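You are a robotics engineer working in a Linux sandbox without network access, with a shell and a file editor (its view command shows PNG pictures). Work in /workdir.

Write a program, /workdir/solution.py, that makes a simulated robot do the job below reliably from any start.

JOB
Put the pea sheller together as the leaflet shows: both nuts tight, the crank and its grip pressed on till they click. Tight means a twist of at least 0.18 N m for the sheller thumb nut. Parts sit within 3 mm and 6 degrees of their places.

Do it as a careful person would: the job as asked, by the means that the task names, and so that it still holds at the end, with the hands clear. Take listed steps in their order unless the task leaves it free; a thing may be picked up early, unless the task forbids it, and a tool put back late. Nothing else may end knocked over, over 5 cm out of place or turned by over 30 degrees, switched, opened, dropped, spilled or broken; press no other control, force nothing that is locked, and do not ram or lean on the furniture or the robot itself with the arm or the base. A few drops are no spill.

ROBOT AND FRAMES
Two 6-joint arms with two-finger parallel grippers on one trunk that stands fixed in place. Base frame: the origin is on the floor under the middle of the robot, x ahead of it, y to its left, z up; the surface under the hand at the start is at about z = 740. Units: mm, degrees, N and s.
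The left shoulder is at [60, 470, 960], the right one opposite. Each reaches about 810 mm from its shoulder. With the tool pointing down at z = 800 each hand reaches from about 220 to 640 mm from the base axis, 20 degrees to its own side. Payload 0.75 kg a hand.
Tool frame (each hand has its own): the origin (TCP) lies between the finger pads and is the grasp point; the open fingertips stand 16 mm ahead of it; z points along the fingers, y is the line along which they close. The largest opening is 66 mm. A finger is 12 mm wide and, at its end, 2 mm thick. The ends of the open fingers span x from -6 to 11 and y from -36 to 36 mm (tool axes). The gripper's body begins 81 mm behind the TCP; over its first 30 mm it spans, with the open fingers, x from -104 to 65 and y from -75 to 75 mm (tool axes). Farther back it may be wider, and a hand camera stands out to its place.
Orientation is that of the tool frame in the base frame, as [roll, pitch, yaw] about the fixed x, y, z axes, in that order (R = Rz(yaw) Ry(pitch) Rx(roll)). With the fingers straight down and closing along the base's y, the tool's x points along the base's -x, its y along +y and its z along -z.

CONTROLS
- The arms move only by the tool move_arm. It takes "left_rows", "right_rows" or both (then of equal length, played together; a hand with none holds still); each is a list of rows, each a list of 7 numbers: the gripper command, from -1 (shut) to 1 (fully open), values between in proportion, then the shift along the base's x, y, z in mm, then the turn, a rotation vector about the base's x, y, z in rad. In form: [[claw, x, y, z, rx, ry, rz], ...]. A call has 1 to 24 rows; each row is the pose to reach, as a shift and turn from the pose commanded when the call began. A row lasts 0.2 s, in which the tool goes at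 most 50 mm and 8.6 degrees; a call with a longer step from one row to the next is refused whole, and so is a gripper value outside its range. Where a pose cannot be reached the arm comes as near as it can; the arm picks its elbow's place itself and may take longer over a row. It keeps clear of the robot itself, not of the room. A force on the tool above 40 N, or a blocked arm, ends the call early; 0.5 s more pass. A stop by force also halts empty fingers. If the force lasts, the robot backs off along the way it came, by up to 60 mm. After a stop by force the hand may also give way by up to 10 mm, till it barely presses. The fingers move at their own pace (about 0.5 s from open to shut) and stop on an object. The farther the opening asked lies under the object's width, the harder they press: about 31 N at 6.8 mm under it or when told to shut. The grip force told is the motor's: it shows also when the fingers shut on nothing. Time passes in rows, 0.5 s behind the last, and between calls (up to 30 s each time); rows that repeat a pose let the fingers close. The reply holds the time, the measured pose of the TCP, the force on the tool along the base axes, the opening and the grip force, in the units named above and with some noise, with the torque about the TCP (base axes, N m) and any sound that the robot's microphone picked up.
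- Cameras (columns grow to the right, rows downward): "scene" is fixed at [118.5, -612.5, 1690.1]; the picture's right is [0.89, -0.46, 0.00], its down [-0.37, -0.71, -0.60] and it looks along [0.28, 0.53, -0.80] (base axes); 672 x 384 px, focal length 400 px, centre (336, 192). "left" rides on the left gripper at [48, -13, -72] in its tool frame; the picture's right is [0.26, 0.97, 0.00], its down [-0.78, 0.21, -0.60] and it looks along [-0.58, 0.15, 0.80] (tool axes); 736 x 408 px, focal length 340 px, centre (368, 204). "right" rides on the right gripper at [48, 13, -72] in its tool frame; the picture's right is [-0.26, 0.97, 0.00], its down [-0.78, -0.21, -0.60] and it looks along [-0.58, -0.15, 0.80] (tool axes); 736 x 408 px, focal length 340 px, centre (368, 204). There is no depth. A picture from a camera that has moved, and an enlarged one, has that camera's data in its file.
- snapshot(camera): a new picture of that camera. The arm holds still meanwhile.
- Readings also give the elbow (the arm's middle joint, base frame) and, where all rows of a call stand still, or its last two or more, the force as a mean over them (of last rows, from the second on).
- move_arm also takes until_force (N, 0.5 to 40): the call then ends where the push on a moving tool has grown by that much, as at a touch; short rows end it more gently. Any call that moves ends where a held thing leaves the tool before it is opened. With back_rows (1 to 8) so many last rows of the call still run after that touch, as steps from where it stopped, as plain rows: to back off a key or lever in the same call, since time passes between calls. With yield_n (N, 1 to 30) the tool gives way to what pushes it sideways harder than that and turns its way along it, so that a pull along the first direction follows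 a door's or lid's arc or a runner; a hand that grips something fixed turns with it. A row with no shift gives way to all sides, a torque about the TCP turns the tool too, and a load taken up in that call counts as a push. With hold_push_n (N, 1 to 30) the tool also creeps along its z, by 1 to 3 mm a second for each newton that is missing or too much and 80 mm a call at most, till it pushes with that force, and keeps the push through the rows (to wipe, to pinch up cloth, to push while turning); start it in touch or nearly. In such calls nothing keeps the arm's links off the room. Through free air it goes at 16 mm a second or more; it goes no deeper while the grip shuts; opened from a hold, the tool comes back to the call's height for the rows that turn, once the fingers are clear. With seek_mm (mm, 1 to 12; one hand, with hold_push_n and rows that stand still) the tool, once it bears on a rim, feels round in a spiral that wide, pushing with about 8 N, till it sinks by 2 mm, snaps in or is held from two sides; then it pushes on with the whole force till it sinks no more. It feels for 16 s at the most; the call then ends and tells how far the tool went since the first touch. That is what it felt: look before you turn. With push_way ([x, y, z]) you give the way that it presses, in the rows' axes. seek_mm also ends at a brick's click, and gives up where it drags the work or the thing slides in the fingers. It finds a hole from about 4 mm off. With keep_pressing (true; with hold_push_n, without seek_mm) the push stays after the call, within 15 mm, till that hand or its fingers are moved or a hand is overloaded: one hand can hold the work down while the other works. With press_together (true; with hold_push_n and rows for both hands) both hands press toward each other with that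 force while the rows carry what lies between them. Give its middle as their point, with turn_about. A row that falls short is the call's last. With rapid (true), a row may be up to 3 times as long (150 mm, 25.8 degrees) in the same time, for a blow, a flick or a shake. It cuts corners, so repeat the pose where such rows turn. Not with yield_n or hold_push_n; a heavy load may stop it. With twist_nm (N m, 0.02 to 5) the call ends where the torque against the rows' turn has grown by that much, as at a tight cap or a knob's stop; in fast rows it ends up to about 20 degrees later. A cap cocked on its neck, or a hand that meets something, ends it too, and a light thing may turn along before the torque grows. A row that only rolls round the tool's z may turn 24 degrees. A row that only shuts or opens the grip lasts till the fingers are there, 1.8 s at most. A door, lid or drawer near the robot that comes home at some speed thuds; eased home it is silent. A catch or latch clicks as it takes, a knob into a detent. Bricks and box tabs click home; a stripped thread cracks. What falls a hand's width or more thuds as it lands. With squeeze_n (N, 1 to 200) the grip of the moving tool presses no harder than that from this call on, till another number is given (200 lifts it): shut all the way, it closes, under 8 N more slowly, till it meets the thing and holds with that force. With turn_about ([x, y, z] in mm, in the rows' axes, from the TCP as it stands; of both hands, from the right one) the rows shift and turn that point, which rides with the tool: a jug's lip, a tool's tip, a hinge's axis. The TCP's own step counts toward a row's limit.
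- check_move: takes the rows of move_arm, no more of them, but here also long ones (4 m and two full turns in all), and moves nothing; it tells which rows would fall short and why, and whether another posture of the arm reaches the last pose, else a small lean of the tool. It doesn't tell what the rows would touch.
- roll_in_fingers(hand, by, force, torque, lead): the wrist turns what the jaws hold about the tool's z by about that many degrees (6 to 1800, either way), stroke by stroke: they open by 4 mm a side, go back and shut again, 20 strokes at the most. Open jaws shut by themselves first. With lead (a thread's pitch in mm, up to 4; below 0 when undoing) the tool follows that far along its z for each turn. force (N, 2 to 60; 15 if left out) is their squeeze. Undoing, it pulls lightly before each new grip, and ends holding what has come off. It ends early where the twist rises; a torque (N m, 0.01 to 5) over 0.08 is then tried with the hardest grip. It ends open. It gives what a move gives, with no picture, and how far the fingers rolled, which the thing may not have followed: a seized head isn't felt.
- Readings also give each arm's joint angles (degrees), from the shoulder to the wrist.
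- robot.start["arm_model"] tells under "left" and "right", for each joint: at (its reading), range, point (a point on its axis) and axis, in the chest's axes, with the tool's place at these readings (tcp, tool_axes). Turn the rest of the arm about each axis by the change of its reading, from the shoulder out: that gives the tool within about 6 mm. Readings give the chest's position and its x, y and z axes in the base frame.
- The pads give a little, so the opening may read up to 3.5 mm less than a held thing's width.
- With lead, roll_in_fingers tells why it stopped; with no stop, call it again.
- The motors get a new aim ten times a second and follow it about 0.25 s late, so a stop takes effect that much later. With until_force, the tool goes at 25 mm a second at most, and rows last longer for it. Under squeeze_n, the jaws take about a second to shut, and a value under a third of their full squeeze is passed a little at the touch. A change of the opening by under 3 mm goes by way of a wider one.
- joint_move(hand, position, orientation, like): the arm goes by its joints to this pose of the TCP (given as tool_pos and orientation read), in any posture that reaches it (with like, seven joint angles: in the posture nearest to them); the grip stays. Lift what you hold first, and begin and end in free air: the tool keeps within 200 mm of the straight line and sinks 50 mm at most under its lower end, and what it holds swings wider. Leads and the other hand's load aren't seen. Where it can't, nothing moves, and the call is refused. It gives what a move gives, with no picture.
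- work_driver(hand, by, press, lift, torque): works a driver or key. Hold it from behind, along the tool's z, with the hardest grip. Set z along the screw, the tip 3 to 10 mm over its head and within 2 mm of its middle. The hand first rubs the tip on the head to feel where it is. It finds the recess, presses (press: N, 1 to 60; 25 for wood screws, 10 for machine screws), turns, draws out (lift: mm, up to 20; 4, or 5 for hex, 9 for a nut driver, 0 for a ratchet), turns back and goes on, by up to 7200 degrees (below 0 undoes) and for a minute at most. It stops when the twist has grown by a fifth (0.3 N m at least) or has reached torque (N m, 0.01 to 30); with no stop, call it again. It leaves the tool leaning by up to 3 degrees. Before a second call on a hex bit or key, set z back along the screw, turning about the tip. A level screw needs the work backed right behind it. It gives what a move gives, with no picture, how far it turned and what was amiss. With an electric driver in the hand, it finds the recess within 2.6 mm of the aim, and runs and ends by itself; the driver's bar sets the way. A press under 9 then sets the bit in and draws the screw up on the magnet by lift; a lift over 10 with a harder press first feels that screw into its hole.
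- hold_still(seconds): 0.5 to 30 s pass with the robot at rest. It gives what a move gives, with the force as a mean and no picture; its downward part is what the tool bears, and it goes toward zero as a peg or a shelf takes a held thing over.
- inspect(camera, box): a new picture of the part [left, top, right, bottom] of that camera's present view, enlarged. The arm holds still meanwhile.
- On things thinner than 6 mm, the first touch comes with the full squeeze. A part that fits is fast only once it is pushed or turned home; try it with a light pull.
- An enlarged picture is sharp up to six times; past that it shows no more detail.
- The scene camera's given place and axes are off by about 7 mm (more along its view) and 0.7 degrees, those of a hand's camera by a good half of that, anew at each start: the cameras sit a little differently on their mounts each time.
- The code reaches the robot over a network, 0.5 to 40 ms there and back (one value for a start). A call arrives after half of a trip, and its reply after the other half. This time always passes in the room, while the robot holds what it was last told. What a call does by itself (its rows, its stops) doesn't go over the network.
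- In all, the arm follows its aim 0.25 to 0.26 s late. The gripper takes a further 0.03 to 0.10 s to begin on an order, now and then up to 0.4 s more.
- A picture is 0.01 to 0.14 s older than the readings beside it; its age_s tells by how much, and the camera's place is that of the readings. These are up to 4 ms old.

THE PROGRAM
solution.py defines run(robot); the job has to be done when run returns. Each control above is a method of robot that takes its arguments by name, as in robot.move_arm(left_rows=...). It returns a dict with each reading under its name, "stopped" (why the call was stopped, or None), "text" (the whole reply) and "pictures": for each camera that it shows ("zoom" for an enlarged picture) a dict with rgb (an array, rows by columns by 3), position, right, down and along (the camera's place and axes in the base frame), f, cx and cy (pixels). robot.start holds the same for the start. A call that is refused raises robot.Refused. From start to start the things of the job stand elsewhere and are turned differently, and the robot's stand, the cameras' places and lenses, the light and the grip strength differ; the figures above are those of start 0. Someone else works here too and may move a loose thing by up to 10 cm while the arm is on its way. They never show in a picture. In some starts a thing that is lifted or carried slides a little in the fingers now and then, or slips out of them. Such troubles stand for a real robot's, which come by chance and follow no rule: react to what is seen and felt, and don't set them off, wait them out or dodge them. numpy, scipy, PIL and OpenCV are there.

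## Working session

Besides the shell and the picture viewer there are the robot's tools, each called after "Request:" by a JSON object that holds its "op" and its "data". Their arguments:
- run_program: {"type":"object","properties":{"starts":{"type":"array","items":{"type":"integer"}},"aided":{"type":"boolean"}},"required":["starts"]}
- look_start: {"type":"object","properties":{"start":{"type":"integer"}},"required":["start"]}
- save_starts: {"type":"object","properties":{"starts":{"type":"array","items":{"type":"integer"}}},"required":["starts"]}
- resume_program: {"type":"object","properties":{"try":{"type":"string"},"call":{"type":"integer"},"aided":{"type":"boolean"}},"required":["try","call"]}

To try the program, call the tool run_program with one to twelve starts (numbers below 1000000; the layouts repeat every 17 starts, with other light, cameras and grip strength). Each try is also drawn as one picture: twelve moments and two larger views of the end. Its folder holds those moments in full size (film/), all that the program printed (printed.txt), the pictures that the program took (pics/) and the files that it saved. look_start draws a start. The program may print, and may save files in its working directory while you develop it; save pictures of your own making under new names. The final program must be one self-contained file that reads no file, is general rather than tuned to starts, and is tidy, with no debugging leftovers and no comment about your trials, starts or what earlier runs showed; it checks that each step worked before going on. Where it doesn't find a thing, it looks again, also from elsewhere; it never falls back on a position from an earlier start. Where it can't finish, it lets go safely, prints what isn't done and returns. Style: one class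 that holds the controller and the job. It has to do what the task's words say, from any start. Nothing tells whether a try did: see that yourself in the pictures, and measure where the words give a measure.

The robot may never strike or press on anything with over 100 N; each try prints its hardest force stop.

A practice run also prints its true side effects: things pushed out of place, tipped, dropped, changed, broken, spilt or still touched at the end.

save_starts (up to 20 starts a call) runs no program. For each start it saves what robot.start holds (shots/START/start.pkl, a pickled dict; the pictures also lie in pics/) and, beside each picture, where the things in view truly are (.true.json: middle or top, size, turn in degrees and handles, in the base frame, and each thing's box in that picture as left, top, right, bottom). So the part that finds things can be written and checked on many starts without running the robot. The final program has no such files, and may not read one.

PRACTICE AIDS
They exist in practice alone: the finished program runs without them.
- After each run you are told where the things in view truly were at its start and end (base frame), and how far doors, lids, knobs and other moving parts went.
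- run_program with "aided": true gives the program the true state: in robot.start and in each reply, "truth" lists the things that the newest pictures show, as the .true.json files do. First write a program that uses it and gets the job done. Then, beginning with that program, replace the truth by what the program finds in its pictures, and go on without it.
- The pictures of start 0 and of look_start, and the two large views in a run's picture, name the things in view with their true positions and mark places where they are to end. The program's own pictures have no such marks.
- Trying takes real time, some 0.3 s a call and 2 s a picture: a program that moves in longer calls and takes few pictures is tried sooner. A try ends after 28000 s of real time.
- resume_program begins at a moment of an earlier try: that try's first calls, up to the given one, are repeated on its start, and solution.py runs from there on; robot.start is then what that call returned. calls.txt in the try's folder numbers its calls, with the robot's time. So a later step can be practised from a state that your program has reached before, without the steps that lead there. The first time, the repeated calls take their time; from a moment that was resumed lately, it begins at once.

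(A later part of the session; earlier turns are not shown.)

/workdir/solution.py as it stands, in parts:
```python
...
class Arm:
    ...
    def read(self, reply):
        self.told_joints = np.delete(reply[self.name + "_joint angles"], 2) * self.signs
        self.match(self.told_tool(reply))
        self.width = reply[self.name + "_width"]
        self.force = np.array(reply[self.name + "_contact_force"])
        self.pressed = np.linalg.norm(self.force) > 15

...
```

```bash
cd /workdir && cat src/a_geom.py src/d_kin.py; cat build.py
```

```text
"""Assembles the pea sheller with two arms, guided by the hand cameras.

The parts are described as solids.  Their poses are measured by fitting the
solids' edges to the pictures, and every part is set against the frame as the
same camera sees it, so the arms' own errors drop out.
"""
import collections
import functools
import itertools

import cv2
import numpy as np
from scipy.linalg import block_diag
from scipy.ndimage import minimum_filter1d
from scipy.spatial import ConvexHull
from scipy.spatial.transform import Rotation

X, Y, Z = np.eye(3)


# ---------------------------------------------------------------- rigid motions

def unit(v):
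    v = np.asarray(v, float)
    return v / np.maximum(np.linalg.norm(v, axis=-1, keepdims=True), 1e-12)


def rot(vector):
    return cv2.Rodrigues(np.asarray(vector, float))[0]


def rotvec(matrix):
    return Rotation.from_matrix(matrix).as_rotvec()


def turn(axis, degrees):
    return rot(unit(axis) * np.radians(degrees))


def pose(position=(0, 0, 0), rotation=None):
    result = np.eye(4)
    result[:3, 3] = position
    if rotation is not None:
        result[:3, :3] = rotation
    return result


def spin(axis, degrees):
    return pose(rotation=turn(axis, degrees))


def inv(t):
    return pose(-t[:3, :3].T @ t[:3, 3], t[:3, :3].T)


def apply(t, points):
    return np.asarray(points, float) @ t[:3, :3].T + t[:3, 3]


def shifted(t, shift):
    return pose(t[:3, 3] + shift, t[:3, :3])


def nudge(t, twist):
    """The pose moved by a twist (turn in rad, shift in mm) in its own axes."""
    return t @ pose(twist[3:], rot(twist[:3]))


def offset(a, b):
    """The twist that nudges pose a to pose b."""
    d = inv(a) @ b
    return np.r_[rotvec(d[:3, :3]), d[:3, 3]]


def skew(v):
    return np.array([[0, -v[2], v[1]], [v[2], 0, -v[0]], [-v[1], v[0], 0.]])


def adjoint(t):
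    """Takes a twist in the axes of t to the axes in which t is given."""
    r = t[:3, :3]
    return np.block([[r, np.zeros((3, 3))], [skew(t[:3, 3]) @ r, r]])


def angle(a, b):
    return float(np.degrees(np.arccos(np.clip(unit(a) @ unit(b), -1, 1))))


def swing(a, b):
    """The shortest rotation that takes direction a to direction b."""
    axis = np.cross(a, b)
    return turn(axis if np.linalg.norm(axis) > 1e-9 else np.cross(a, (0.6, 0.8, 0)), angle(a, b))


def heading(v):
    return float(np.degrees(np.arctan2(v[1], v[0])))


def orthonormal(m):
    u, _, vt = np.linalg.svd(m)
    return u @ vt


def clipped(corners, heights):
    """Points that span what is left of a convex solid where heights, given at its corners, are above zero."""
    kept = heights > 0
    share = heights[kept, None] / (heights[kept, None] - heights[~kept])
    cuts = corners[kept, None] + share[..., None] * (corners[~kept] - corners[kept, None])
    return np.vstack([corners[kept], cuts.reshape(-1, 3)])


def spread(degrees, mm):
    """A covariance of twists from standard deviations of turn and shift."""
    return np.diag(np.r_[np.radians(np.ones(3) * degrees), np.ones(3) * mm] ** 2)


# ---------------------------------------------------------------- solids

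class Piece:
    """A convex solid with the straight edges, circles and cones that outline it."""

    def __init__(self, corners, lines=(), circles=(), cones=(), solid=True, trust=1.0):
        self.corners = np.array(corners, float)
        self.lines, self.circles, self.cones = list(lines), list(circles), list(cones)
        self.solid, self.trust = solid, trust

    def moved(self, t):
        return Piece(apply(t, self.corners), [apply(t, line) for line in self.lines],
                     [(apply(t, centre), t[:3, :3] @ axis, radius) for centre, axis, radius in self.circles],
                     [(apply(t, a), ra, apply(t, b), rb) for a, ra, b, rb in self.cones], self.solid, self.trust)


def loft(first, second, trust=1.0):
    first, second = np.array(first, float), np.array(second, float)
    lines = [*zip(first, second), *zip(first, np.roll(first, 1, 0)), *zip(second, np.roll(second, 1, 0))]
    return [Piece(np.r_[first, second], lines, trust=trust)]


def slab(x, outline, trust=1.0):
    """An outline in y and z, drawn out along x."""
    return loft(*([(end, y, z) for y, z in outline] for end in x), trust=trust)


def box(x, y, z, trust=1.0):
    return slab(x, [(y[0], z[0]), (y[1], z[0]), (y[1], z[1]), (y[0], z[1])], trust)


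def ring(centre, axis, radius, count):
    u = unit(np.cross(axis, X if abs(axis[0]) < 0.9 else Y))
    v = np.cross(axis, u)
    a = np.arange(count)[:, None] * 2 * np.pi / count
    return centre + radius * (np.cos(a) * u + np.sin(a) * v), np.cos(a) * v - np.sin(a) * u


def lathe(origin, axis, profile, trust=1.0):
    """A convex turned solid from (radius, height) pairs."""
    stations = [(np.array(origin, float) + axis * h, r) for r, h in profile]
    corners = np.vstack([ring(c, axis, r, 12)[0] for c, r in stations])
    return [Piece(corners, circles=[(c, axis, r) for c, r in stations],
                  cones=[(*a, *b) for a, b in zip(stations, stations[1:])], trust=trust)]


def rim(centre, axis, radius, trust=1.0):
    """The mouth of a hole."""
    return [Piece([centre], circles=[(np.array(centre, float), axis, radius)], solid=False, trust=trust)]


class Shape:
    """A rigid thing made of pieces: its edges for fitting, its planes for rays and clearance."""

    def __init__(self, pieces, step=2.0):
        self.step = step
        self.pieces = pieces
        self.size_doubt, self.paint = 1e-4, None
        self.solids = [p for p in pieces if p.solid]
        planes = [np.unique(ConvexHull(p.corners).equations.round(4), axis=0) for p in self.solids]
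        self.starts = np.cumsum([0] + [len(p) for p in planes[:-1]])
        self.planes = np.vstack(planes).astype(np.float32)
        self.corners = np.vstack([p.corners for p in self.solids])
        self.cuts = np.cumsum([len(p.corners) for p in self.solids])[:-1]
        self.low, self.high = self.corners.min(0), self.corners.max(0)
        self.centre = (self.low + self.high) / 2
        self.radius = np.linalg.norm(self.corners - self.centre, axis=1).max()
        self.points, self.tangents, self.trust = self._creases()

    def _along(self, a, b):
        count = max(1, int(np.linalg.norm(b - a) / self.step))
        share = (np.arange(count)[:, None] + 0.5) / count
        return a + share * (b - a), np.tile(unit(b - a), (count, 1))

    def _creases(self):
        rows = []
        for piece in self.pieces:
            for a, b in piece.lines:
                points, tangents = self._along(a, b)
                u = unit(np.cross(tangents[0], [0.31, 0.53, 0.79]))
                around = np.arange(16)[:, None] * np.pi / 8
                probes = points[:, None] + 0.3 * (np.cos(around) * u + np.sin(around) * np.cross(tangents[0], u))
                inside = (self.distance(probes.reshape(-1, 3)) < 0).reshape(-1, 16).sum(1)
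                real = (inside < 16) & (inside != 8)
                rows.append(np.c_[points, tangents, np.full(len(points), piece.trust)][real])
            for centre, axis, radius in piece.circles:
                points, tangents = ring(centre, axis, radius, max(10, int(2 * np.pi * radius / self.step)))
                real = self.distance(points) > -0.2
                rows.append(np.c_[points, tangents, np.full(len(points), piece.trust)][real])
        rows = np.vstack(rows)
        rows = rows[np.sort(np.unique(rows[:, :3].round(1), axis=0, return_index=True)[1])]
        return rows[:, :3], rows[:, 3:6], rows[:, 6]

    def edges(self, eye):
        """Points, tangents and trust of the creases, and of round outlines as seen from eye."""
        rows = [(self.points, self.tangents, self.trust)]
        for piece in self.pieces:
            for a, ra, b, rb in piece.cones:
                axis, length = unit(b - a), np.linalg.norm(b - a)
                height = (eye - a) @ axis
                side = eye - a - height * axis
                cos = (ra + (rb - ra) * height / length) / max(np.linalg.norm(side), 1e-6)
                if abs(cos) < 0.98 and length > 0.8 * self.step:
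                    for sign in (-1, 1):
                        out = cos * unit(side) + sign * np.sqrt(1 - cos * cos) * np.cross(axis, unit(side))
                        points, tangents = self._along(a + ra * out, b + rb * out)
                        rows.append((points, tangents, np.full(len(points), 1.5 * piece.trust)))
        return [np.concatenate(column) for column in zip(*rows)]

    def distance(self, points):
        """A lower bound of each point's distance from the shape, below zero inside."""
        heights = np.asarray(points, np.float32) @ self.planes[:, :3].T + self.planes[:, 3]
        return np.maximum.reduceat(heights, self.starts, axis=1).min(1)

    def hides(self, eye, points, grow=-0.15):
        """Which of the points the shape, grown by that much, hides from eye."""
        rays = points - eye
        share = np.clip(rays @ (self.centre - eye) / (rays * rays).sum(1), 0, 1)
        near = np.linalg.norm(eye + share[:, None] * rays - self.centre, axis=1) < self.radius + 2 * abs(grow)
        hidden = np.zeros(len(points), bool)
        if near.any():
            rate = rays[near].astype(np.float32) @ self.planes[:, :3].T
            rate[np.abs(rate) < 1e-7] = 1e-7
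            at = (grow - self.planes[:, :3] @ eye - self.planes[:, 3]).astype(np.float32) / rate
            enter = np.maximum.reduceat(np.where(rate < 0, at, 0), self.starts, axis=1)
            leave = np.minimum.reduceat(np.where(rate > 0, at, 1), self.starts, axis=1)
            hidden[near] = (np.maximum(enter, 0) < np.minimum(leave, 1)).any(1)
        return hidden



# ---------------------------------------------------------------- arms

LINKS = np.array([(0, 0, 0), (59.5, 0, 300), (0, 0, 200), (0, 0, 100), (0, 0, 105), (0, 0, 94.8)])
AXES = np.array([Z, Y, Y, Z, Y, Z])
LOWEST = np.array([-170, -95, 27, -168, 8, -169.])
HIGHEST = np.array([170, 69, 165, 168, 119, 169.])
END_STOPS = np.array([174, 69.7, 177, 174, 125, 174])
JERKINESS = np.array([0.07, 0.15, 0.14, 0.2, 0.14, 0.2])
OPENING = 66.0


def wrapped(degrees):
    return (degrees + 180) % 360 - 180


class Arm:
    """The geometry of one arm and what is known about its state; angles are in degrees."""

    def __init__(self, name, start):
        self.name = name
        self.side = 1 if name == "left" else -1
        self.signs = np.where(AXES[:, 2] > 0, -self.side, 1)
        self.shoulder = self.told_shoulder = np.array(start["chest position"]) + (60, 470 * self.side, 0)
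        self.offsets = np.zeros(6)
        self.errors = slice(0, 15) if name == "left" else slice(15, 30)
        tool, camera = self.told_tool(start), self.told_camera(start["pictures"][name])
        self.told_mount = pose((48.3, -12.8 * self.side, -72.4), tool[:3, :3].T @ camera[:3, :3])
        self.told_bias = camera[:3, 3] - (tool @ self.told_mount)[:3, 3]
        self.mount = self.told_mount
        self.wood = wood_colour(start["pictures"][name]["rgb"])
        self.read(start)
        self.aim = self.told_joints + (0, -0.6, -0.1, 0, 0, 0)
        self.sag = np.array([0, 0.1, 0, 0, 0, 0])
        self.aim_doubt = block_diag(spread(0.6, 3), 0.2 ** 2 * np.eye(6))
        self.claw = 1.0
        self.load = None
        self.hold = None
        self.pinched = None

    def told_tool(self, reply):
        rotation = Rotation.from_euler("xyz", reply[self.name + "_orientation"], degrees=True)
        return pose(reply[self.name + "_tool_pos"], rotation.as_matrix())

    @staticmethod
    def told_camera(picture):
        axes = np.array([picture["right"], picture["down"], picture["along"]]).T
        return pose(picture["position"], orthonormal(axes))

    def read(self, reply):
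        self.told_joints = np.delete(reply[self.name + "_joint angles"], 2) * self.signs
        self.match(self.told_tool(reply))
        self.width = reply[self.name + "_width"]
        self.force = np.array(reply[self.name + "_contact_force"])
        self.pressed = np.linalg.norm(self.force) > 15

    def match(self, told_tool):
        """Refines the rounded joint readings by the finer reading of the tool's pose."""
        weights = np.r_[1500, 1500, 1500, 15, 15, 15]
        told_tool = shifted(told_tool, self.shoulder - self.told_shoulder)
        for _ in range(2):
            jacobian = self.jacobian(self.told_joints) * weights[:, None]
            gap = offset(self.forward(self.told_joints), told_tool) * weights
            self.told_joints = self.told_joints + np.linalg.solve(jacobian.T @ jacobian + np.eye(6), jacobian.T @ gap)

    @property
    def joints(self):
        return self.told_joints + self.offsets

    @property
    def tool(self):
        return self.forward(self.joints)

    def chain(self, joints):
        """The pose of the far end of each link."""
        joints = np.radians(joints)
        result, current = [], pose(self.shoulder)
        for j, (axis, link) in enumerate(zip(AXES, LINKS)):
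            k = skew(axis)
            a = joints[..., j, None, None]
            step = np.zeros(joints.shape[:-1] + (4, 4))
            step[..., :3, :3] = np.eye(3) + np.sin(a) * k + (1 - np.cos(a)) * (k @ k)
            step[..., :3, 3], step[..., 3, 3] = step[..., :3, :3] @ link, 1
            current = current @ step
            result.append(current)
        return result

    def forward(self, joints):
        return self.chain(joints)[-1]

    def jacobian(self, joints):
        """The twist of the tool, in its own axes, for a degree of each joint."""
        chain = self.chain(joints)
        back = inv(chain[-1])
        columns = [adjoint(back @ end @ pose(-link))[:, :3] @ axis for end, axis, link in zip(chain, AXES, LINKS)]
        return np.radians(np.array(columns).T)

    def inverse(self, tools):
        """Joint angles for tool poses, with the wrist always bent the same way; NaN if out of reach."""
        upper, bend = np.hypot(*LINKS[1, ::2]), np.arctan2(*LINKS[1, ::2])
        fore, hand = LINKS[2:4, 2].sum(), LINKS[4:, 2].sum()
        wrist = tools[..., :3, 3] - hand * tools[..., :3, 2] - self.shoulder
        span, out = np.linalg.norm(wrist, axis=-1), np.hypot(wrist[..., 0], wrist[..., 1])
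        with np.errstate(invalid="ignore"):
            elbow = np.arccos((span ** 2 - upper ** 2 - fore ** 2) / (2 * upper * fore)) + bend
            lean = np.arccos((span ** 2 + upper ** 2 - fore ** 2) / (2 * upper * span))
        waist, lift = np.arctan2(wrist[..., 1], wrist[..., 0]), np.arctan2(out, wrist[..., 2]) - lean - bend
        joints = np.zeros(span.shape + (6,))
        joints[..., :3] = np.degrees(np.stack([waist, lift, elbow], -1))
        m = np.swapaxes(self.chain(joints)[2][..., :3, :3], -1, -2) @ tools[..., :3, :3]
        joints[..., 3] = np.degrees(np.arctan2(m[..., 1, 2], m[..., 0, 2]))
        joints[..., 4] = np.degrees(np.arccos(np.clip(m[..., 2, 2], -1, 1)))
        joints[..., 5] = np.degrees(np.arctan2(m[..., 2, 1], -m[..., 2, 0]))
        return joints

    def lead(self, joints, way):
        """How far the aims must lie from the joints to move them forward (1), back (-1) or not at all (0)."""
        reach = np.linalg.norm((self.forward(joints)[..., :3, 3] - self.shoulder)[..., :2], axis=-1)
        friction = np.multiply.outer(np.ones_like(reach), [0.08, 0, 0.36, 0.1, 0.27, 0.1])
        friction[..., 1] = 0.45 + 0.0017 * reach
        return self.sag + friction * (way - np.eye(6)[1])

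    def aims(self, path):
        """The aims that lead the joints along a path, and the way in which each joint moves last."""
        stuck, ways = self.joints, [np.zeros(6)]
        for joints in path:
            moving = np.abs(joints - stuck) > JERKINESS / 3
            ways.append(np.where(moving, np.sign(joints - stuck), ways[-1]))
            stuck = np.where(moving, joints, stuck)
        return np.minimum(path - self.offsets + self.lead(path, np.array(ways[1:])), END_STOPS), ways[-1]

    def learn_sag(self, ways):
        """After a move in free air, the aim of a joint that moved lies at the edge of its friction, any other within it.

        A Kalman filter shares out what is left over between the pose believed to be commanded and the joints' sag."""
        excess = self.aim - self.told_joints - self.lead(self.joints, 0)
        friction = self.lead(self.joints, 1) - self.lead(self.joints, 0)
        surprise = np.where(ways, excess - ways * friction, excess - np.clip(excess, -friction, friction))
        jacobian = self.jacobian(self.joints)
        per_pose = np.linalg.inv(np.r_[jacobian[:3], self.tool[:3, :3] @ jacobian[3:]])
        sensitivity = np.c_[per_pose, np.eye(6)]
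        self.aim_doubt += block_diag(spread(0.01, 0.05), 0.02 ** 2 * np.eye(6))
        expected = (sensitivity @ self.aim_doubt @ sensitivity.T + per_pose @ spread(0.1, 0.8) @ per_pose.T
                    + np.diag(JERKINESS ** 2 + 1e4 * (surprise == 0)))
        expected *= max(1, surprise @ np.linalg.solve(expected, surprise) / 25)
        gain = self.aim_doubt @ sensitivity.T @ np.linalg.inv(expected)
        drift, sag = np.split(gain @ surprise, 2)
        self.aim, self.sag = self.aim - per_pose @ drift, self.sag + sag
        self.aim_doubt -= gain @ expected @ gain.T

    def halted(self):
        """After a stop the commanded pose is about the measured one."""
        self.aim = self.told_joints.copy()
        self.aim_doubt[:6, :6] += spread((1, 1, 2), 4)

    @staticmethod
    def slack(joints):
        """Degrees to the nearest limit, a stretched elbow or wrist included; below zero if out of reach."""
        return np.nan_to_num(np.minimum(joints - LOWEST, HIGHEST - joints).min(-1), nan=-99)

    def trace(self, tools, first):
        """The joint angles along tool poses, going on from first, for as long as they can be followed."""
        path, previous = [], first
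        for tool in tools:
            joints = self.inverse(tool)
            if self.slack(joints) < -4 or np.abs(joints - previous).max() > 25:
                break
            path.append(joints)
            previous = joints

import sys,glob
src=''.join(open(f).read() for f in sorted(glob.glob('/workdir/src/*.py')))
for f in sys.argv[1:]: src+='\n\n'+open(f).read()
open('/workdir/solution.py','w').write(src); compile(src,'s','exec'); print(src.count('\n'),'lines')
```

```bash
cd /workdir && cat src/f_plan.py src/h_grasp.py; python3 build.py; awk '{ if (length($0)>130) n++; if (length($0)>120) m++ } END {print n, m}' solution.py; python3 -m pyflakes solution.py 2>&1 | head
```

```text
    # ------------------------------------------------------------ keeping clear

    @property
    def table(self):
        return 740.0 if self.frame is None else self.frame[2, 3]

    def bodies(self, without=()):
        """Shape and pose of everything that stands in the way."""
        carried = [arm.load for arm in self.arms]
        known = [(thing.shape, thing.pose if thing.seat is None else self.frame @ thing.seat.place)
                 for thing in self.things if thing not in without and thing not in carried]
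        return known + ([] if self.frame is None or FRAME in without else [(FRAME.shape, self.frame)])

    def screens(self, thing):
        """What may hide a part."""
        return self.bodies([thing]) + [body for name, body in self.furniture.items() if name.endswith("rim")]

    def obscured(self, thing, eye):
        """The share of a part that other things hide from there."""
        points = apply(thing.pose, thing.shape.points[::1 + len(thing.shape.points) // 30])
        points = points + 4 * unit(eye - points)
        return np.any([shape.hides(apply(inv(place), eye), apply(inv(place), points))
                       for shape, place in self.screens(thing)], axis=0).mean()

    @staticmethod
    def arm_balls(arm, joints, width):
        """Centres and radii of balls that cover an arm in each of several postures."""
        chain = arm.chain(joints)
        balls = hand_balls(round(width, 1))
        tool, elbow, wrist = chain[-1], chain[1][:, None, :3, 3], chain[3][:, None, :3, 3]
        centres = balls[:, :3] @ np.swapaxes(tool[:, :3, :3], 1, 2) + tool[:, None, :3, 3]
        forearm = elbow + np.linspace(0, 0.85, 6)[:, None] * (wrist - elbow)
        return np.concatenate([centres, forearm], 1), np.r_[balls[:, 3], np.full(6, 45)]

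    @staticmethod
    def room(centres, radii, bodies, enough=30.0):
        """The least distance from each set of balls to the bodies."""
        least = np.full(len(centres), float(enough))
        centres = centres.astype(np.float32)
        lows, highs = (centres - radii[:, None]).min(1), (centres + radii[:, None]).max(1)
        for shape, place in bodies:
            corners = apply(place, shape.corners)
            near = np.flatnonzero(((lows < corners.max(0) + enough) & (highs > corners.min(0) - enough)).all(1))
            local = (centres[near] - np.float32(place[:3, 3])) @ np.float32(place[:3, :3])
            outside = np.maximum(np.abs(local - np.float32(shape.centre)) - np.float32(shape.high - shape.centre), 0)
            outside = np.sqrt(np.einsum("nki,nki->nk", outside, outside))
            rows, columns = np.nonzero(outside - radii < least[near, None])
            for part in np.array_split(np.arange(len(rows)), 1 + len(rows) // 5000) if len(rows) else ():
                r, c = rows[part], columns[part]
                depth = np.maximum(shape.distance(local[r, c]), np.where(outside[r, c] > 0, outside[r, c], -np.inf))
                np.minimum.at(least, near[r], depth - radii[c])
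        return least

    def clearance(self, arm, joints, width=None, without=(), alone=False, enough=30.0):
        """How far an arm stays from everything in each posture; alone leaves out its load and the other arm."""
        joints = np.atleast_2d(joints)
        centres, radii = self.arm_balls(arm, joints, arm.width if width is None else width)
        if arm.load is not None and not alone:
            points = apply(arm.hold, arm.load.shape.points[::1 + len(arm.load.shape.points) // 200])
            tools = arm.forward(joints)
            centres = np.concatenate([centres, points @ np.swapaxes(tools[:, :3, :3], 1, 2) + tools[:, None, :3, 3]], 1)
            radii = np.r_[radii, np.zeros(len(points))]
        least = self.room(centres, radii, self.bodies(without) + list(self.furniture.values()), enough)
        least = np.minimum(least, (centres[..., 2] - radii).min(1) - self.table)
        other = self.other(arm)
        return least if alone else np.minimum(least, self.apart(centres, radii, other, other.joints[None], other.width) - 15)

    def apart(self, centres, radii, arm, joints, width):
        """The least distance from each set of balls to an arm in one posture, or in one for each set."""
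        theirs, their_radii = self.arm_balls(arm, joints, width)
        ours, some = ((r > 3) | (np.arange(len(r)) % 12 == 0) for r in (radii, their_radii))
        gaps = np.linalg.norm(centres[:, ours, None] - theirs[:, None, some], axis=3)
        return (gaps - radii[ours, None] - their_radii[some]).min((1, 2))

    def other(self, arm):
        return self.arms[arm is self.arms[0]]

    def nearest(self, place):
        return min(self.arms, key=lambda arm: np.linalg.norm((arm.tool - place)[:3, 3]))

    def rise(self, arm, joints, drift):
        """Joint positions that lift the tool with a drift to the side, drawn in toward the shoulder where need be."""
        tool = arm.forward(joints)
        ups, backs = np.arange(10, self.table + 360 - tool[2, 3], 10), np.arange(0, 200, 4)
        tools = np.tile(tool, (len(ups), len(backs), 1, 1))
        tools[..., :3, 3] += np.outer(ups, Z + drift)[:, None] + np.outer(backs, unit((arm.shoulder - tool[:3, 3]) * (1, 1, 0)))
        path = [joints]
        for options in arm.inverse(tools):
            allowed = (arm.slack(options) > min(arm.slack(joints), 0) - 2) & (np.abs(options - path[-1]).max(1) < 12)
            path.append(options[allowed.argmax()] if allowed.any() else path[-1] - (0, 1.2, 0, 0, 0, 0))

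    def route(self, arm, goal, wanted=18.0):
        """Joint positions on a clear way to a posture, lifting the hand as far as that needs, and their clearances."""
        ends = np.array([arm.joints, goal])
        if np.isnan(goal).any():
            raise Setback("the arm doesn't reach there")
        at_ends, random = self.clearance(arm, ends), np.random.default_rng(0)

        def first_clear(paths):
            best = (-np.inf, None, None)
            for path in paths:
                distances = np.linalg.norm(arm.forward(path)[:, None, :3, 3] - arm.forward(ends)[:, :3, 3], axis=2)
                clearances = self.clearance(arm, path, enough=wanted + 1)
                spare = (clearances - np.minimum((at_ends - 1.5 + 0.06 * distances).min(1), wanted)).min()
                best = max(best, (spare, path, clearances), key=lambda entry: entry[0])
                if spare >= 0:
                    break
            return best

        def ways():
            yield self.sweep(*ends)
            drifts = [0 * X] + [turn(Z, a) @ X * slope for slope in (0.3, 0.8) for a in range(0, 360, 45)]
            rises = [first_clear(self.rise(arm, joints, drift) for drift in drifts)[1] for joints in ends]
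            for k, height in enumerate([70, 120, 170, 220, 280, 350, *random.uniform(150, 350, 16)]):
                up, down = (rise[:1 + np.count_nonzero(arm.forward(rise[1:])[:, 2, 3] < self.table + height)] for rise in rises)
                middle = (up[-1] + down[-1]) / 2 + (k > 5) * random.normal((0, -10, 0, 0, 0, 0), (15, 15, 15, 20, 20, 20))
                yield np.vstack([up[1:], self.sweep(up[-1], np.clip(middle, LOWEST, HIGHEST), down[-1]), down[-2::-1]])

        _, path, clearances = first_clear(ways())
        if clearances.min() < min(4, at_ends.min() - 2.5):
            raise Setback("no clear way for the arm")
        return path, clearances

    def travel(self, arm, goal, pace=1.0):
        """Takes an arm to a posture, more slowly where it passes close to something."""
        path, clearances = self.route(arm, goal)
        self.follow(arm, path, np.clip(minimum_filter1d(clearances, 5) / 18, 0.3, pace))

    def park(self, arm):
        """Takes an arm out of the way, over its own side of the table."""
        tool = pose((300, 430 * arm.side, self.table + 290), np.diag([-1., 1, -1]))
        if np.linalg.norm(arm.tool[:3, 3] - tool[:3, 3]) > 40:
            self.travel(arm, arm.inverse(tool))

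    def lookout(self, arm, point, distance, slant=25.0, azimuth=None, thing=None):
        """Takes the camera to where it sees a point, and a part that lies there, from about that distance; tells if it could."""
        rays = [turn(Z, a) @ turn(Y, -s) @ -Z for s in (10, 25, 40, 55) for a in range(0, 360, 30)]
        wishes = [abs(angle(ray, -Z) - slant) if azimuth is None else angle(ray, turn(Z, azimuth) @ turn(Y, -slant) @ -Z)
                  for ray in rays]
        hidden = [0 if thing is None else self.obscured(thing, point - distance * ray) for ray in rays]
        joints = arm.inverse(np.array([self.viewpoint(arm, point, ray, distance, roll) for ray in rays for roll in range(0, 360, 30)]))
        costs = (np.abs(joints - arm.joints) @ (0.3, 0.3, 0.2, 0.2, 0.2, 0.15) + 20 * (joints[:, 4] < 20)
                 + np.repeat(3 * np.array(wishes) + 300 * np.array(hidden), 12))
        for k in [k for k in np.argsort(costs) if arm.slack(joints[k]) > 3][:200]:
            if self.clearance(arm, joints[k])[0] > 25:
                self.travel(arm, joints[k])
                return True
        return False


    # ------------------------------------------------------------ choosing grasps

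    @staticmethod
    def strain(arm, tools, least_slack=1.0):
        """How awkward each tool pose is for an arm (infinite if it won't do), and the joint angles."""
        joints = np.full(tools.shape[:-2] + (6,), np.nan)
        downward = tools[..., 2, 2] < -0.3
        joints[downward] = arm.inverse(tools[downward])
        slack = arm.slack(joints)
        tilt = np.degrees(np.arccos(np.clip(-tools[..., 2, 2], -1, 1)))
        costs = ((tilt / 35) ** 2 + np.maximum(18 - slack, 0) / 6 + 3 * np.maximum(1 - slack, 0)
                 + np.maximum(np.abs(joints[..., 3]) - 80, 0) / 25)
        return np.where(slack > least_slack, costs, np.inf), joints

    def rate(self, arm, thing, tools, width, exit, gap, leeway=0.0):
        """The cost of pinching a part with each tool pose, coming and going both empty and with the part.

        Leeway loosens the margins for the joints (in degrees) and for clearance (in mm)."""
        costs, joints = self.strain(arm, tools, 1 - leeway)
        least = np.full(len(tools), 6.0)
        opened = min(width + 2 * gap, OPENING)
        for back, share, opening in ((0, 0, opened), (15, 0, opened), (STANDOFF, 0, opened), (0, 0.4, width), (0, 1, width)):
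            live = np.flatnonzero(np.isfinite(costs))
            more, moved = self.strain(arm, pose(share * exit) @ tools[live] @ pose((0, 0, -back)), 1 - leeway)
            costs[live] = np.where(np.abs(moved - joints[live]).max(1) < 45, np.maximum(costs[live], more), np.inf)
            moved, live = moved[np.isfinite(costs[live])], live[np.isfinite(costs[live])]
            least[live] = np.minimum(least[live], self.clearance(arm, moved, opening, [thing], alone=True, enough=6))
            costs[least < -leeway] = np.inf
        return costs + (6 - least) ** 3 / 30

    @staticmethod
    def askew(tools):
        """Variants of tool poses for a part that is hard to reach, and their costs.

        They are tilted a little, pinch nearer the fingertips, or are turned so that the part swings round as they shut."""
        variants, costs = [], []
        for yaw, tilt, back in itertools.product((0, -7, 7, -14, 14), (0, -5, 5), (0, 2)):
            pads = tools @ PAD
            pads[..., :3, :3] = turn(Z, yaw) @ pads[..., :3, :3] @ turn(Y, tilt)
            variants.append(pads @ pose((0, 0, -back)) @ inv(PAD))
            costs.append(abs(yaw) / 7 + abs(tilt) / 10 + back / 2)
        return np.concatenate(variants, 1), np.repeat(costs, tools.shape[1])

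    def options(self, arm, thing, place, exit=30 * Z, gap=4.0, allowed=True, hard=False):
        """For each of a part's grasps, the least cost of using it at a place, and the tool pose for that."""
        grasps = thing.kind.grasps
        tools = place @ thing.kind.twins @ np.array([grasp.tool for grasp in grasps])[:, None]
        tools, extra = self.askew(tools) if hard else (tools, 0)
        widths, costs = np.array([grasp.width for grasp in grasps]), np.full(tools.shape[:2], np.inf)
        for width in np.unique(widths):
            rows = (widths == width) & allowed
            rated = self.rate(arm, thing, tools[rows].reshape(-1, 4, 4), width, exit, gap, 1.5 * hard)
            costs[rows] = rated.reshape(-1, tools.shape[1]) + extra
        turning = np.einsum("ij,cnij->cn", arm.tool[:3, :3], tools[..., :3, :3])
        costs += 0.15 * (3 - turning)
        for tool in [tool for hand, tool in self.mishaps if hand is arm]:
            costs += 2.5 * ((np.abs(tools - tool)[..., :3, :] / (0.2, 0.2, 0.2, 15)).max((2, 3)) < 1)
        return costs.min(1), tools[np.arange(len(tools)), costs.argmin(1)]

    def exit(self, seat):
        """The shift that takes a part from its seat to where it is lined up."""
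        return -self.frame[:3, :3] @ seat.way * seat.lift

    def seat_costs(self, thing, seat):
        """For each arm, the cost of setting a part in its seat with each grasp."""
        ways = np.array([grasp.tool[:3, 2] for grasp in thing.kind.grasps])
        allowed = ways[:, 2] < (-0.45 if thing.kind in (CRANK, GRIP) else 2)
        return {arm: self.options(arm, thing, self.frame @ seat.place, self.exit(seat), 2.5, allowed)[0] for arm in self.arms}

    def spots(self, thing, up, keep_out=()):
        """Some poses in which a part could be put down on level ground, clear of everything; most near the frame."""
        shape, middle = thing.shape, np.mean([self.furniture[arm.name + " board"][1][:3, 3] for arm in self.arms], axis=0)
        random = np.random.default_rng(round(self.reply["t"]))
        rotations = random.choice(thing.kind.attitudes([up], 15), 3000)
        centres = np.c_[random.uniform(self.top[0, 0] + 35, middle[0] + 125, 3000),
                        middle[1] + 430 * random.uniform(-1, 1, 3000) * random.uniform(0.3, 1, 3000), np.zeros(3000)]
        points = (shape.points[::1 + len(shape.points) // 60] - shape.centre) @ np.swapaxes(rotations, 1, 2) + centres[:, None]
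        levels = self.ground(np.concatenate([points + (x, y, 0) for x in (-7, 7) for y in (-7, 7)], 1))
        lift = np.outer(levels[:, 0] - ((shape.corners - shape.centre) @ up).min(), Z)
        around = self.bodies([thing]) + [body for name, body in self.furniture.items() if "board" not in name]
        free = ((np.ptp(levels, axis=1) == 0) & (points[..., 0].min(1) > self.top[0, 0] + 20)
                & (self.room(points + lift[:, None], np.zeros(points.shape[1]), around + list(keep_out), 16) >= 16))
        return np.array([pose(centre - rotation @ shape.centre, rotation)
                         for centre, rotation in zip((centres + lift)[free], rotations[free])][:2000 // max(len(thing.kind.twins), 4)])

    def rough_costs(self, arm, kind, places, costs):
        """For each place, the least of costs plus strain over the grasps, with no regard to clearance."""
        tools = np.array([grasp.tool for grasp in kind.grasps])
        upright = (places[0] @ kind.twins @ tools[:, None])[..., 2, 2].min(1) < -0.6
        least = np.full(len(places), np.inf)
        for k in [k for k in np.argsort(costs) if upright[k] and np.isfinite(costs[k])][:50]:
            least = np.minimum(least, costs[k] + self.strain(arm, places[:, None] @ kind.twins @ tools[k])[0].min(1))
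        return least

    def plan(self, thing, goal=None, keep_out=(), patience=4.0):
        """The next move of a part: arm, grasp, tool pose to take it, and a spot to put it down, if any.

        Goal holds the costs at the seat.  The part is put down on the way only if that saves more than patience."""
        thing.square()
        kind, goal, plans = thing.kind, goal or {}, []
        base = np.array([grasp.cost for grasp in kind.grasps])
        for hard in (False, True):
            picks = {arm: self.options(arm, thing, thing.pose, hard=hard) for arm in self.arms}
            if min((base + costs).min() for costs, _ in picks.values()) < HARD:
                break
        righting = np.array([(kind.twins @ grasp.tool)[:, :3, 2] @ kind.ups[0] for grasp in kind.grasps]).min(1) < -0.7

        def offer(arm, costs, spot=None):
            totals = base + picks[arm][0] + costs
            plans.append((totals.min(), Plan(arm, kind.grasps[totals.argmin()], picks[arm][1][totals.argmin()], spot)))

        for arm in goal:
            offer(arm, goal[arm])
        for up in kind.ups:
            if any(cost < patience + (4 if up is kind.ups[0] else 16) for cost, _ in plans):
                break
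            places = self.spots(thing, up, keep_out)
            if not len(places):
                continue
            handy = np.min([self.rough_costs(arm, kind, places, np.where(righting, base, np.inf))
                            for arm in self.arms if not goal or np.isfinite(goal[arm]).any()] + [np.full(len(places), 15)], axis=0)
            onward = 14 + handy + np.linalg.norm(places[:, :3, 3] - (self.frame if goal else thing.pose)[:3, 3], axis=1) / 60
            finish = np.min([onward] + [self.rough_costs(arm, kind, places, base + goal[arm]) for arm in goal], axis=0)
            for arm in self.arms:
                totals = self.rough_costs(arm, kind, places, base + picks[arm][0]) + finish + onward / 10
                for tried, k in enumerate(k for k in np.argsort(totals)[:30] if np.isfinite(totals[k])):
                    if tried >= 8 and (up is not kind.ups[0] or patience + totals[k] > min(cost for cost, _ in plans) - 2):
                        break
                    rest = min([onward[k]] + [(base + costs + self.options(other, thing, places[k], allowed=np.isfinite(costs))[0]).min()
                                              for other, costs in goal.items()])
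                    offer(arm, patience + rest + self.options(arm, thing, places[k], allowed=np.isfinite(picks[arm][0]))[0], places[k])
        cost, best = min(plans, key=lambda pair: pair[0], default=(np.inf, None))
        if not np.isfinite(cost):
            self.lose(thing, thing.centre)
            raise Setback("no grasp reaches the " + thing.kind.name)
        return best
2386 lines
21 81
python3.13: No module named pyflakes
```

```bash
cd /workdir && grep -n '.\{131,\}' src/*.py; python3 - <<'EOF'
import ast,re,collections
s=open('/workdir/solution.py').read(); t=ast.parse(s)
names=[n.name for n in ast.walk(t) if isinstance(n,(ast.FunctionDef,ast.ClassDef))]
names+=[x.id for n in t.body if isinstance(n,ast.Assign) for tg in n.targets for x in ast.walk(tg) if isinstance(x,ast.Name)]
names+=[a.asname or a.name for n in t.body if isinstance(n,(ast.Import,ast.ImportFrom)) for a in n.names]
names+=[n.attr for n in ast.walk(t) if isinstance(n,ast.Attribute) and isinstance(n.ctx,ast.Store)]
loads=collections.Counter([n.id for n in ast.walk(t) if isinstance(n,ast.Name) and isinstance(n.ctx,ast.Load)]+[n.attr for n in ast.walk(t) if isinstance(n,ast.Attribute) and isinstance(n.ctx,ast.Load)])
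print('unused',{n for n in names if not loads[n]})
for f in ast.walk(t):
    if isinstance(f,ast.FunctionDef):
        L={n.id for n in ast.walk(f) if isinstance(n,ast.Name) and isinstance(n.ctx,ast.Load)}
        S={n.id for n in ast.walk(f) if isinstance(n,ast.Name) and isinstance(n.ctx,ast.Store)}|{a.arg for a in f.args.args}
        if S-L-{'_','self'}: print(f.name,S-L-{'_','self'})
print([s[:m.start()].count('\n') for m in re.finditer(r'\n\n\n\n|\n\n\n    ',s)])
EOF
grep -n "sight_crank(\|calibrate_mount(\|gauge(" solution.py | head -30
```

```text
src/b_shapes.py:183:    Kind(name, catcher_shape(), paint, 2, (Z, -Z, Y), [((0, 27.6, 20), Y, 2.8), ((41.1, 0, 20), X, 2.8, 0.5), ((0, 0, 12), Y, 58, 4)])
src/b_shapes.py:188:    Kind(name, roller_shape(driven), paints, ROUND, (X,), [((0, 0, z), Y, 30, abs(z) / 12) for z in (0, -11, 11, -22, 22)], not driven)
src/c_view.py:198:        extent = max(np.abs(self.project(apply(place, shape.corners)) - middle).max() for place in places[::1 + len(places) // 40])
src/f_plan.py:143:        joints = arm.inverse(np.array([self.viewpoint(arm, point, ray, distance, roll) for ray in rays for roll in range(0, 360, 30)]))
src/g_find.py:126:        points = [point for paint, point, extent in view.blobs((), self.table + 70, False) if paint == "blue" and extent > 100][:2]
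src/g_find.py:189:                seen += views[-1].shows(cells + 15 * Z, self.bodies()[-1:], 25) & (np.linalg.norm(cells - views[-1].eye, axis=1) < 560)
src/g_find.py:221:                 / (cv2.filter2D(known, -1, band, borderType=cv2.BORDER_CONSTANT) + 0.1 * band.sum()) for band in (inside, outside)]
src/g_find.py:240:            self.furniture[arm.name + " board"], self.furniture[arm.name + " rim"] = (BOARD, pose(board)), (BOARD_RIM, pose(board))
src/g_find.py:312:                self.furniture[thing.kind.name + " cradles"] = (CRADLES, pose(thing.pose[:3, 3], turn(Z, heading(thing.pose[:3, 2]) + 90)))
src/h_grasp.py:85:                         for centre, rotation in zip((centres + lift)[free], rotations[free])][:2000 // max(len(thing.kind.twins), 4)])
src/h_grasp.py:122:                            for arm in self.arms if not goal or np.isfinite(goal[arm]).any()] + [np.full(len(places), 15)], axis=0)
src/h_grasp.py:130:                    rest = min([onward[k]] + [(base + costs + self.options(other, thing, places[k], allowed=np.isfinite(costs))[0]).min()
src/h_grasp.py:132:                    offer(arm, patience + rest + self.options(arm, thing, places[k], allowed=np.isfinite(picks[arm][0]))[0], places[k])
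src/i_handle.py:98:        for enough, shifts, turns, search in ((0.75, slips, (0, -12, 12), (2.5, 9)), (0.65, slips[:1], range(-60, 61, 5), (6, 15)),
src/i_handle.py:100:            for (x, z), degrees in itertools.product(shifts, turns) if best.score < (0.38 if thing.kind.vague else enough) else ():
src/i_handle.py:218:        ways = [np.array([pose(place[:3, 3] + end * shift * along + height * Z, turn(across, end * tilt) @ place[:3, :3]) @ inv(held)
src/i_handle.py:255:            if (seat.kind not in ROLLERS or self.hook_in(arm, shifted(place, -way * seat.mouth))) and self.feed(arm, tool, way, stages):
src/j_job.py:19:            return (np.sum(np.min(list(excess.values()), axis=0) ** 2) / 10 + min(excess[nearer].max(), 60) + abs(place[1, 3]) / 10
src/j_job.py:56:            pairs = itertools.product(*(self.towing(arm, frames, PINS[PINS[:, 0] * arm.side * frames[-1, 1, 0] > 0]) for arm in self.arms))
src/j_job.py:59:                if self.apart(*self.arm_balls(left, left.inverse(ours[some]), 16), right, right.inverse(theirs[some]), 16).min() > 35:
src/j_job.py:93:            self.frame = pose((np.mean(reached, 0) - rotation @ np.mean(meant, 0)) * (1, 1, 0), rotation) @ frames[-1] @ inv(frames[0]) @ self.frame
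unused {'__init__', 'run'}
[243, 1322]
1098:    def calibrate_mount(self, arm, view):
1616:            self.calibrate_mount(arm, self.view(arm, self.robot.start["pictures"][arm.name]))
1860:    def gauge(self, arm):
1901:        self.gauge(arm)
1927:        self.gauge(arm)
1941:                self.gauge(arm)
2000:        self.gauge(arm)
2021:                self.sight_crank(arm, seen)
2022:            self.gauge(arm)
2040:            self.sight_crank(arm, seen)
2272:    def sight_crank(self, arm, seen):
2311:                self.sight_crank(arm, self.check_frame(arm))
```

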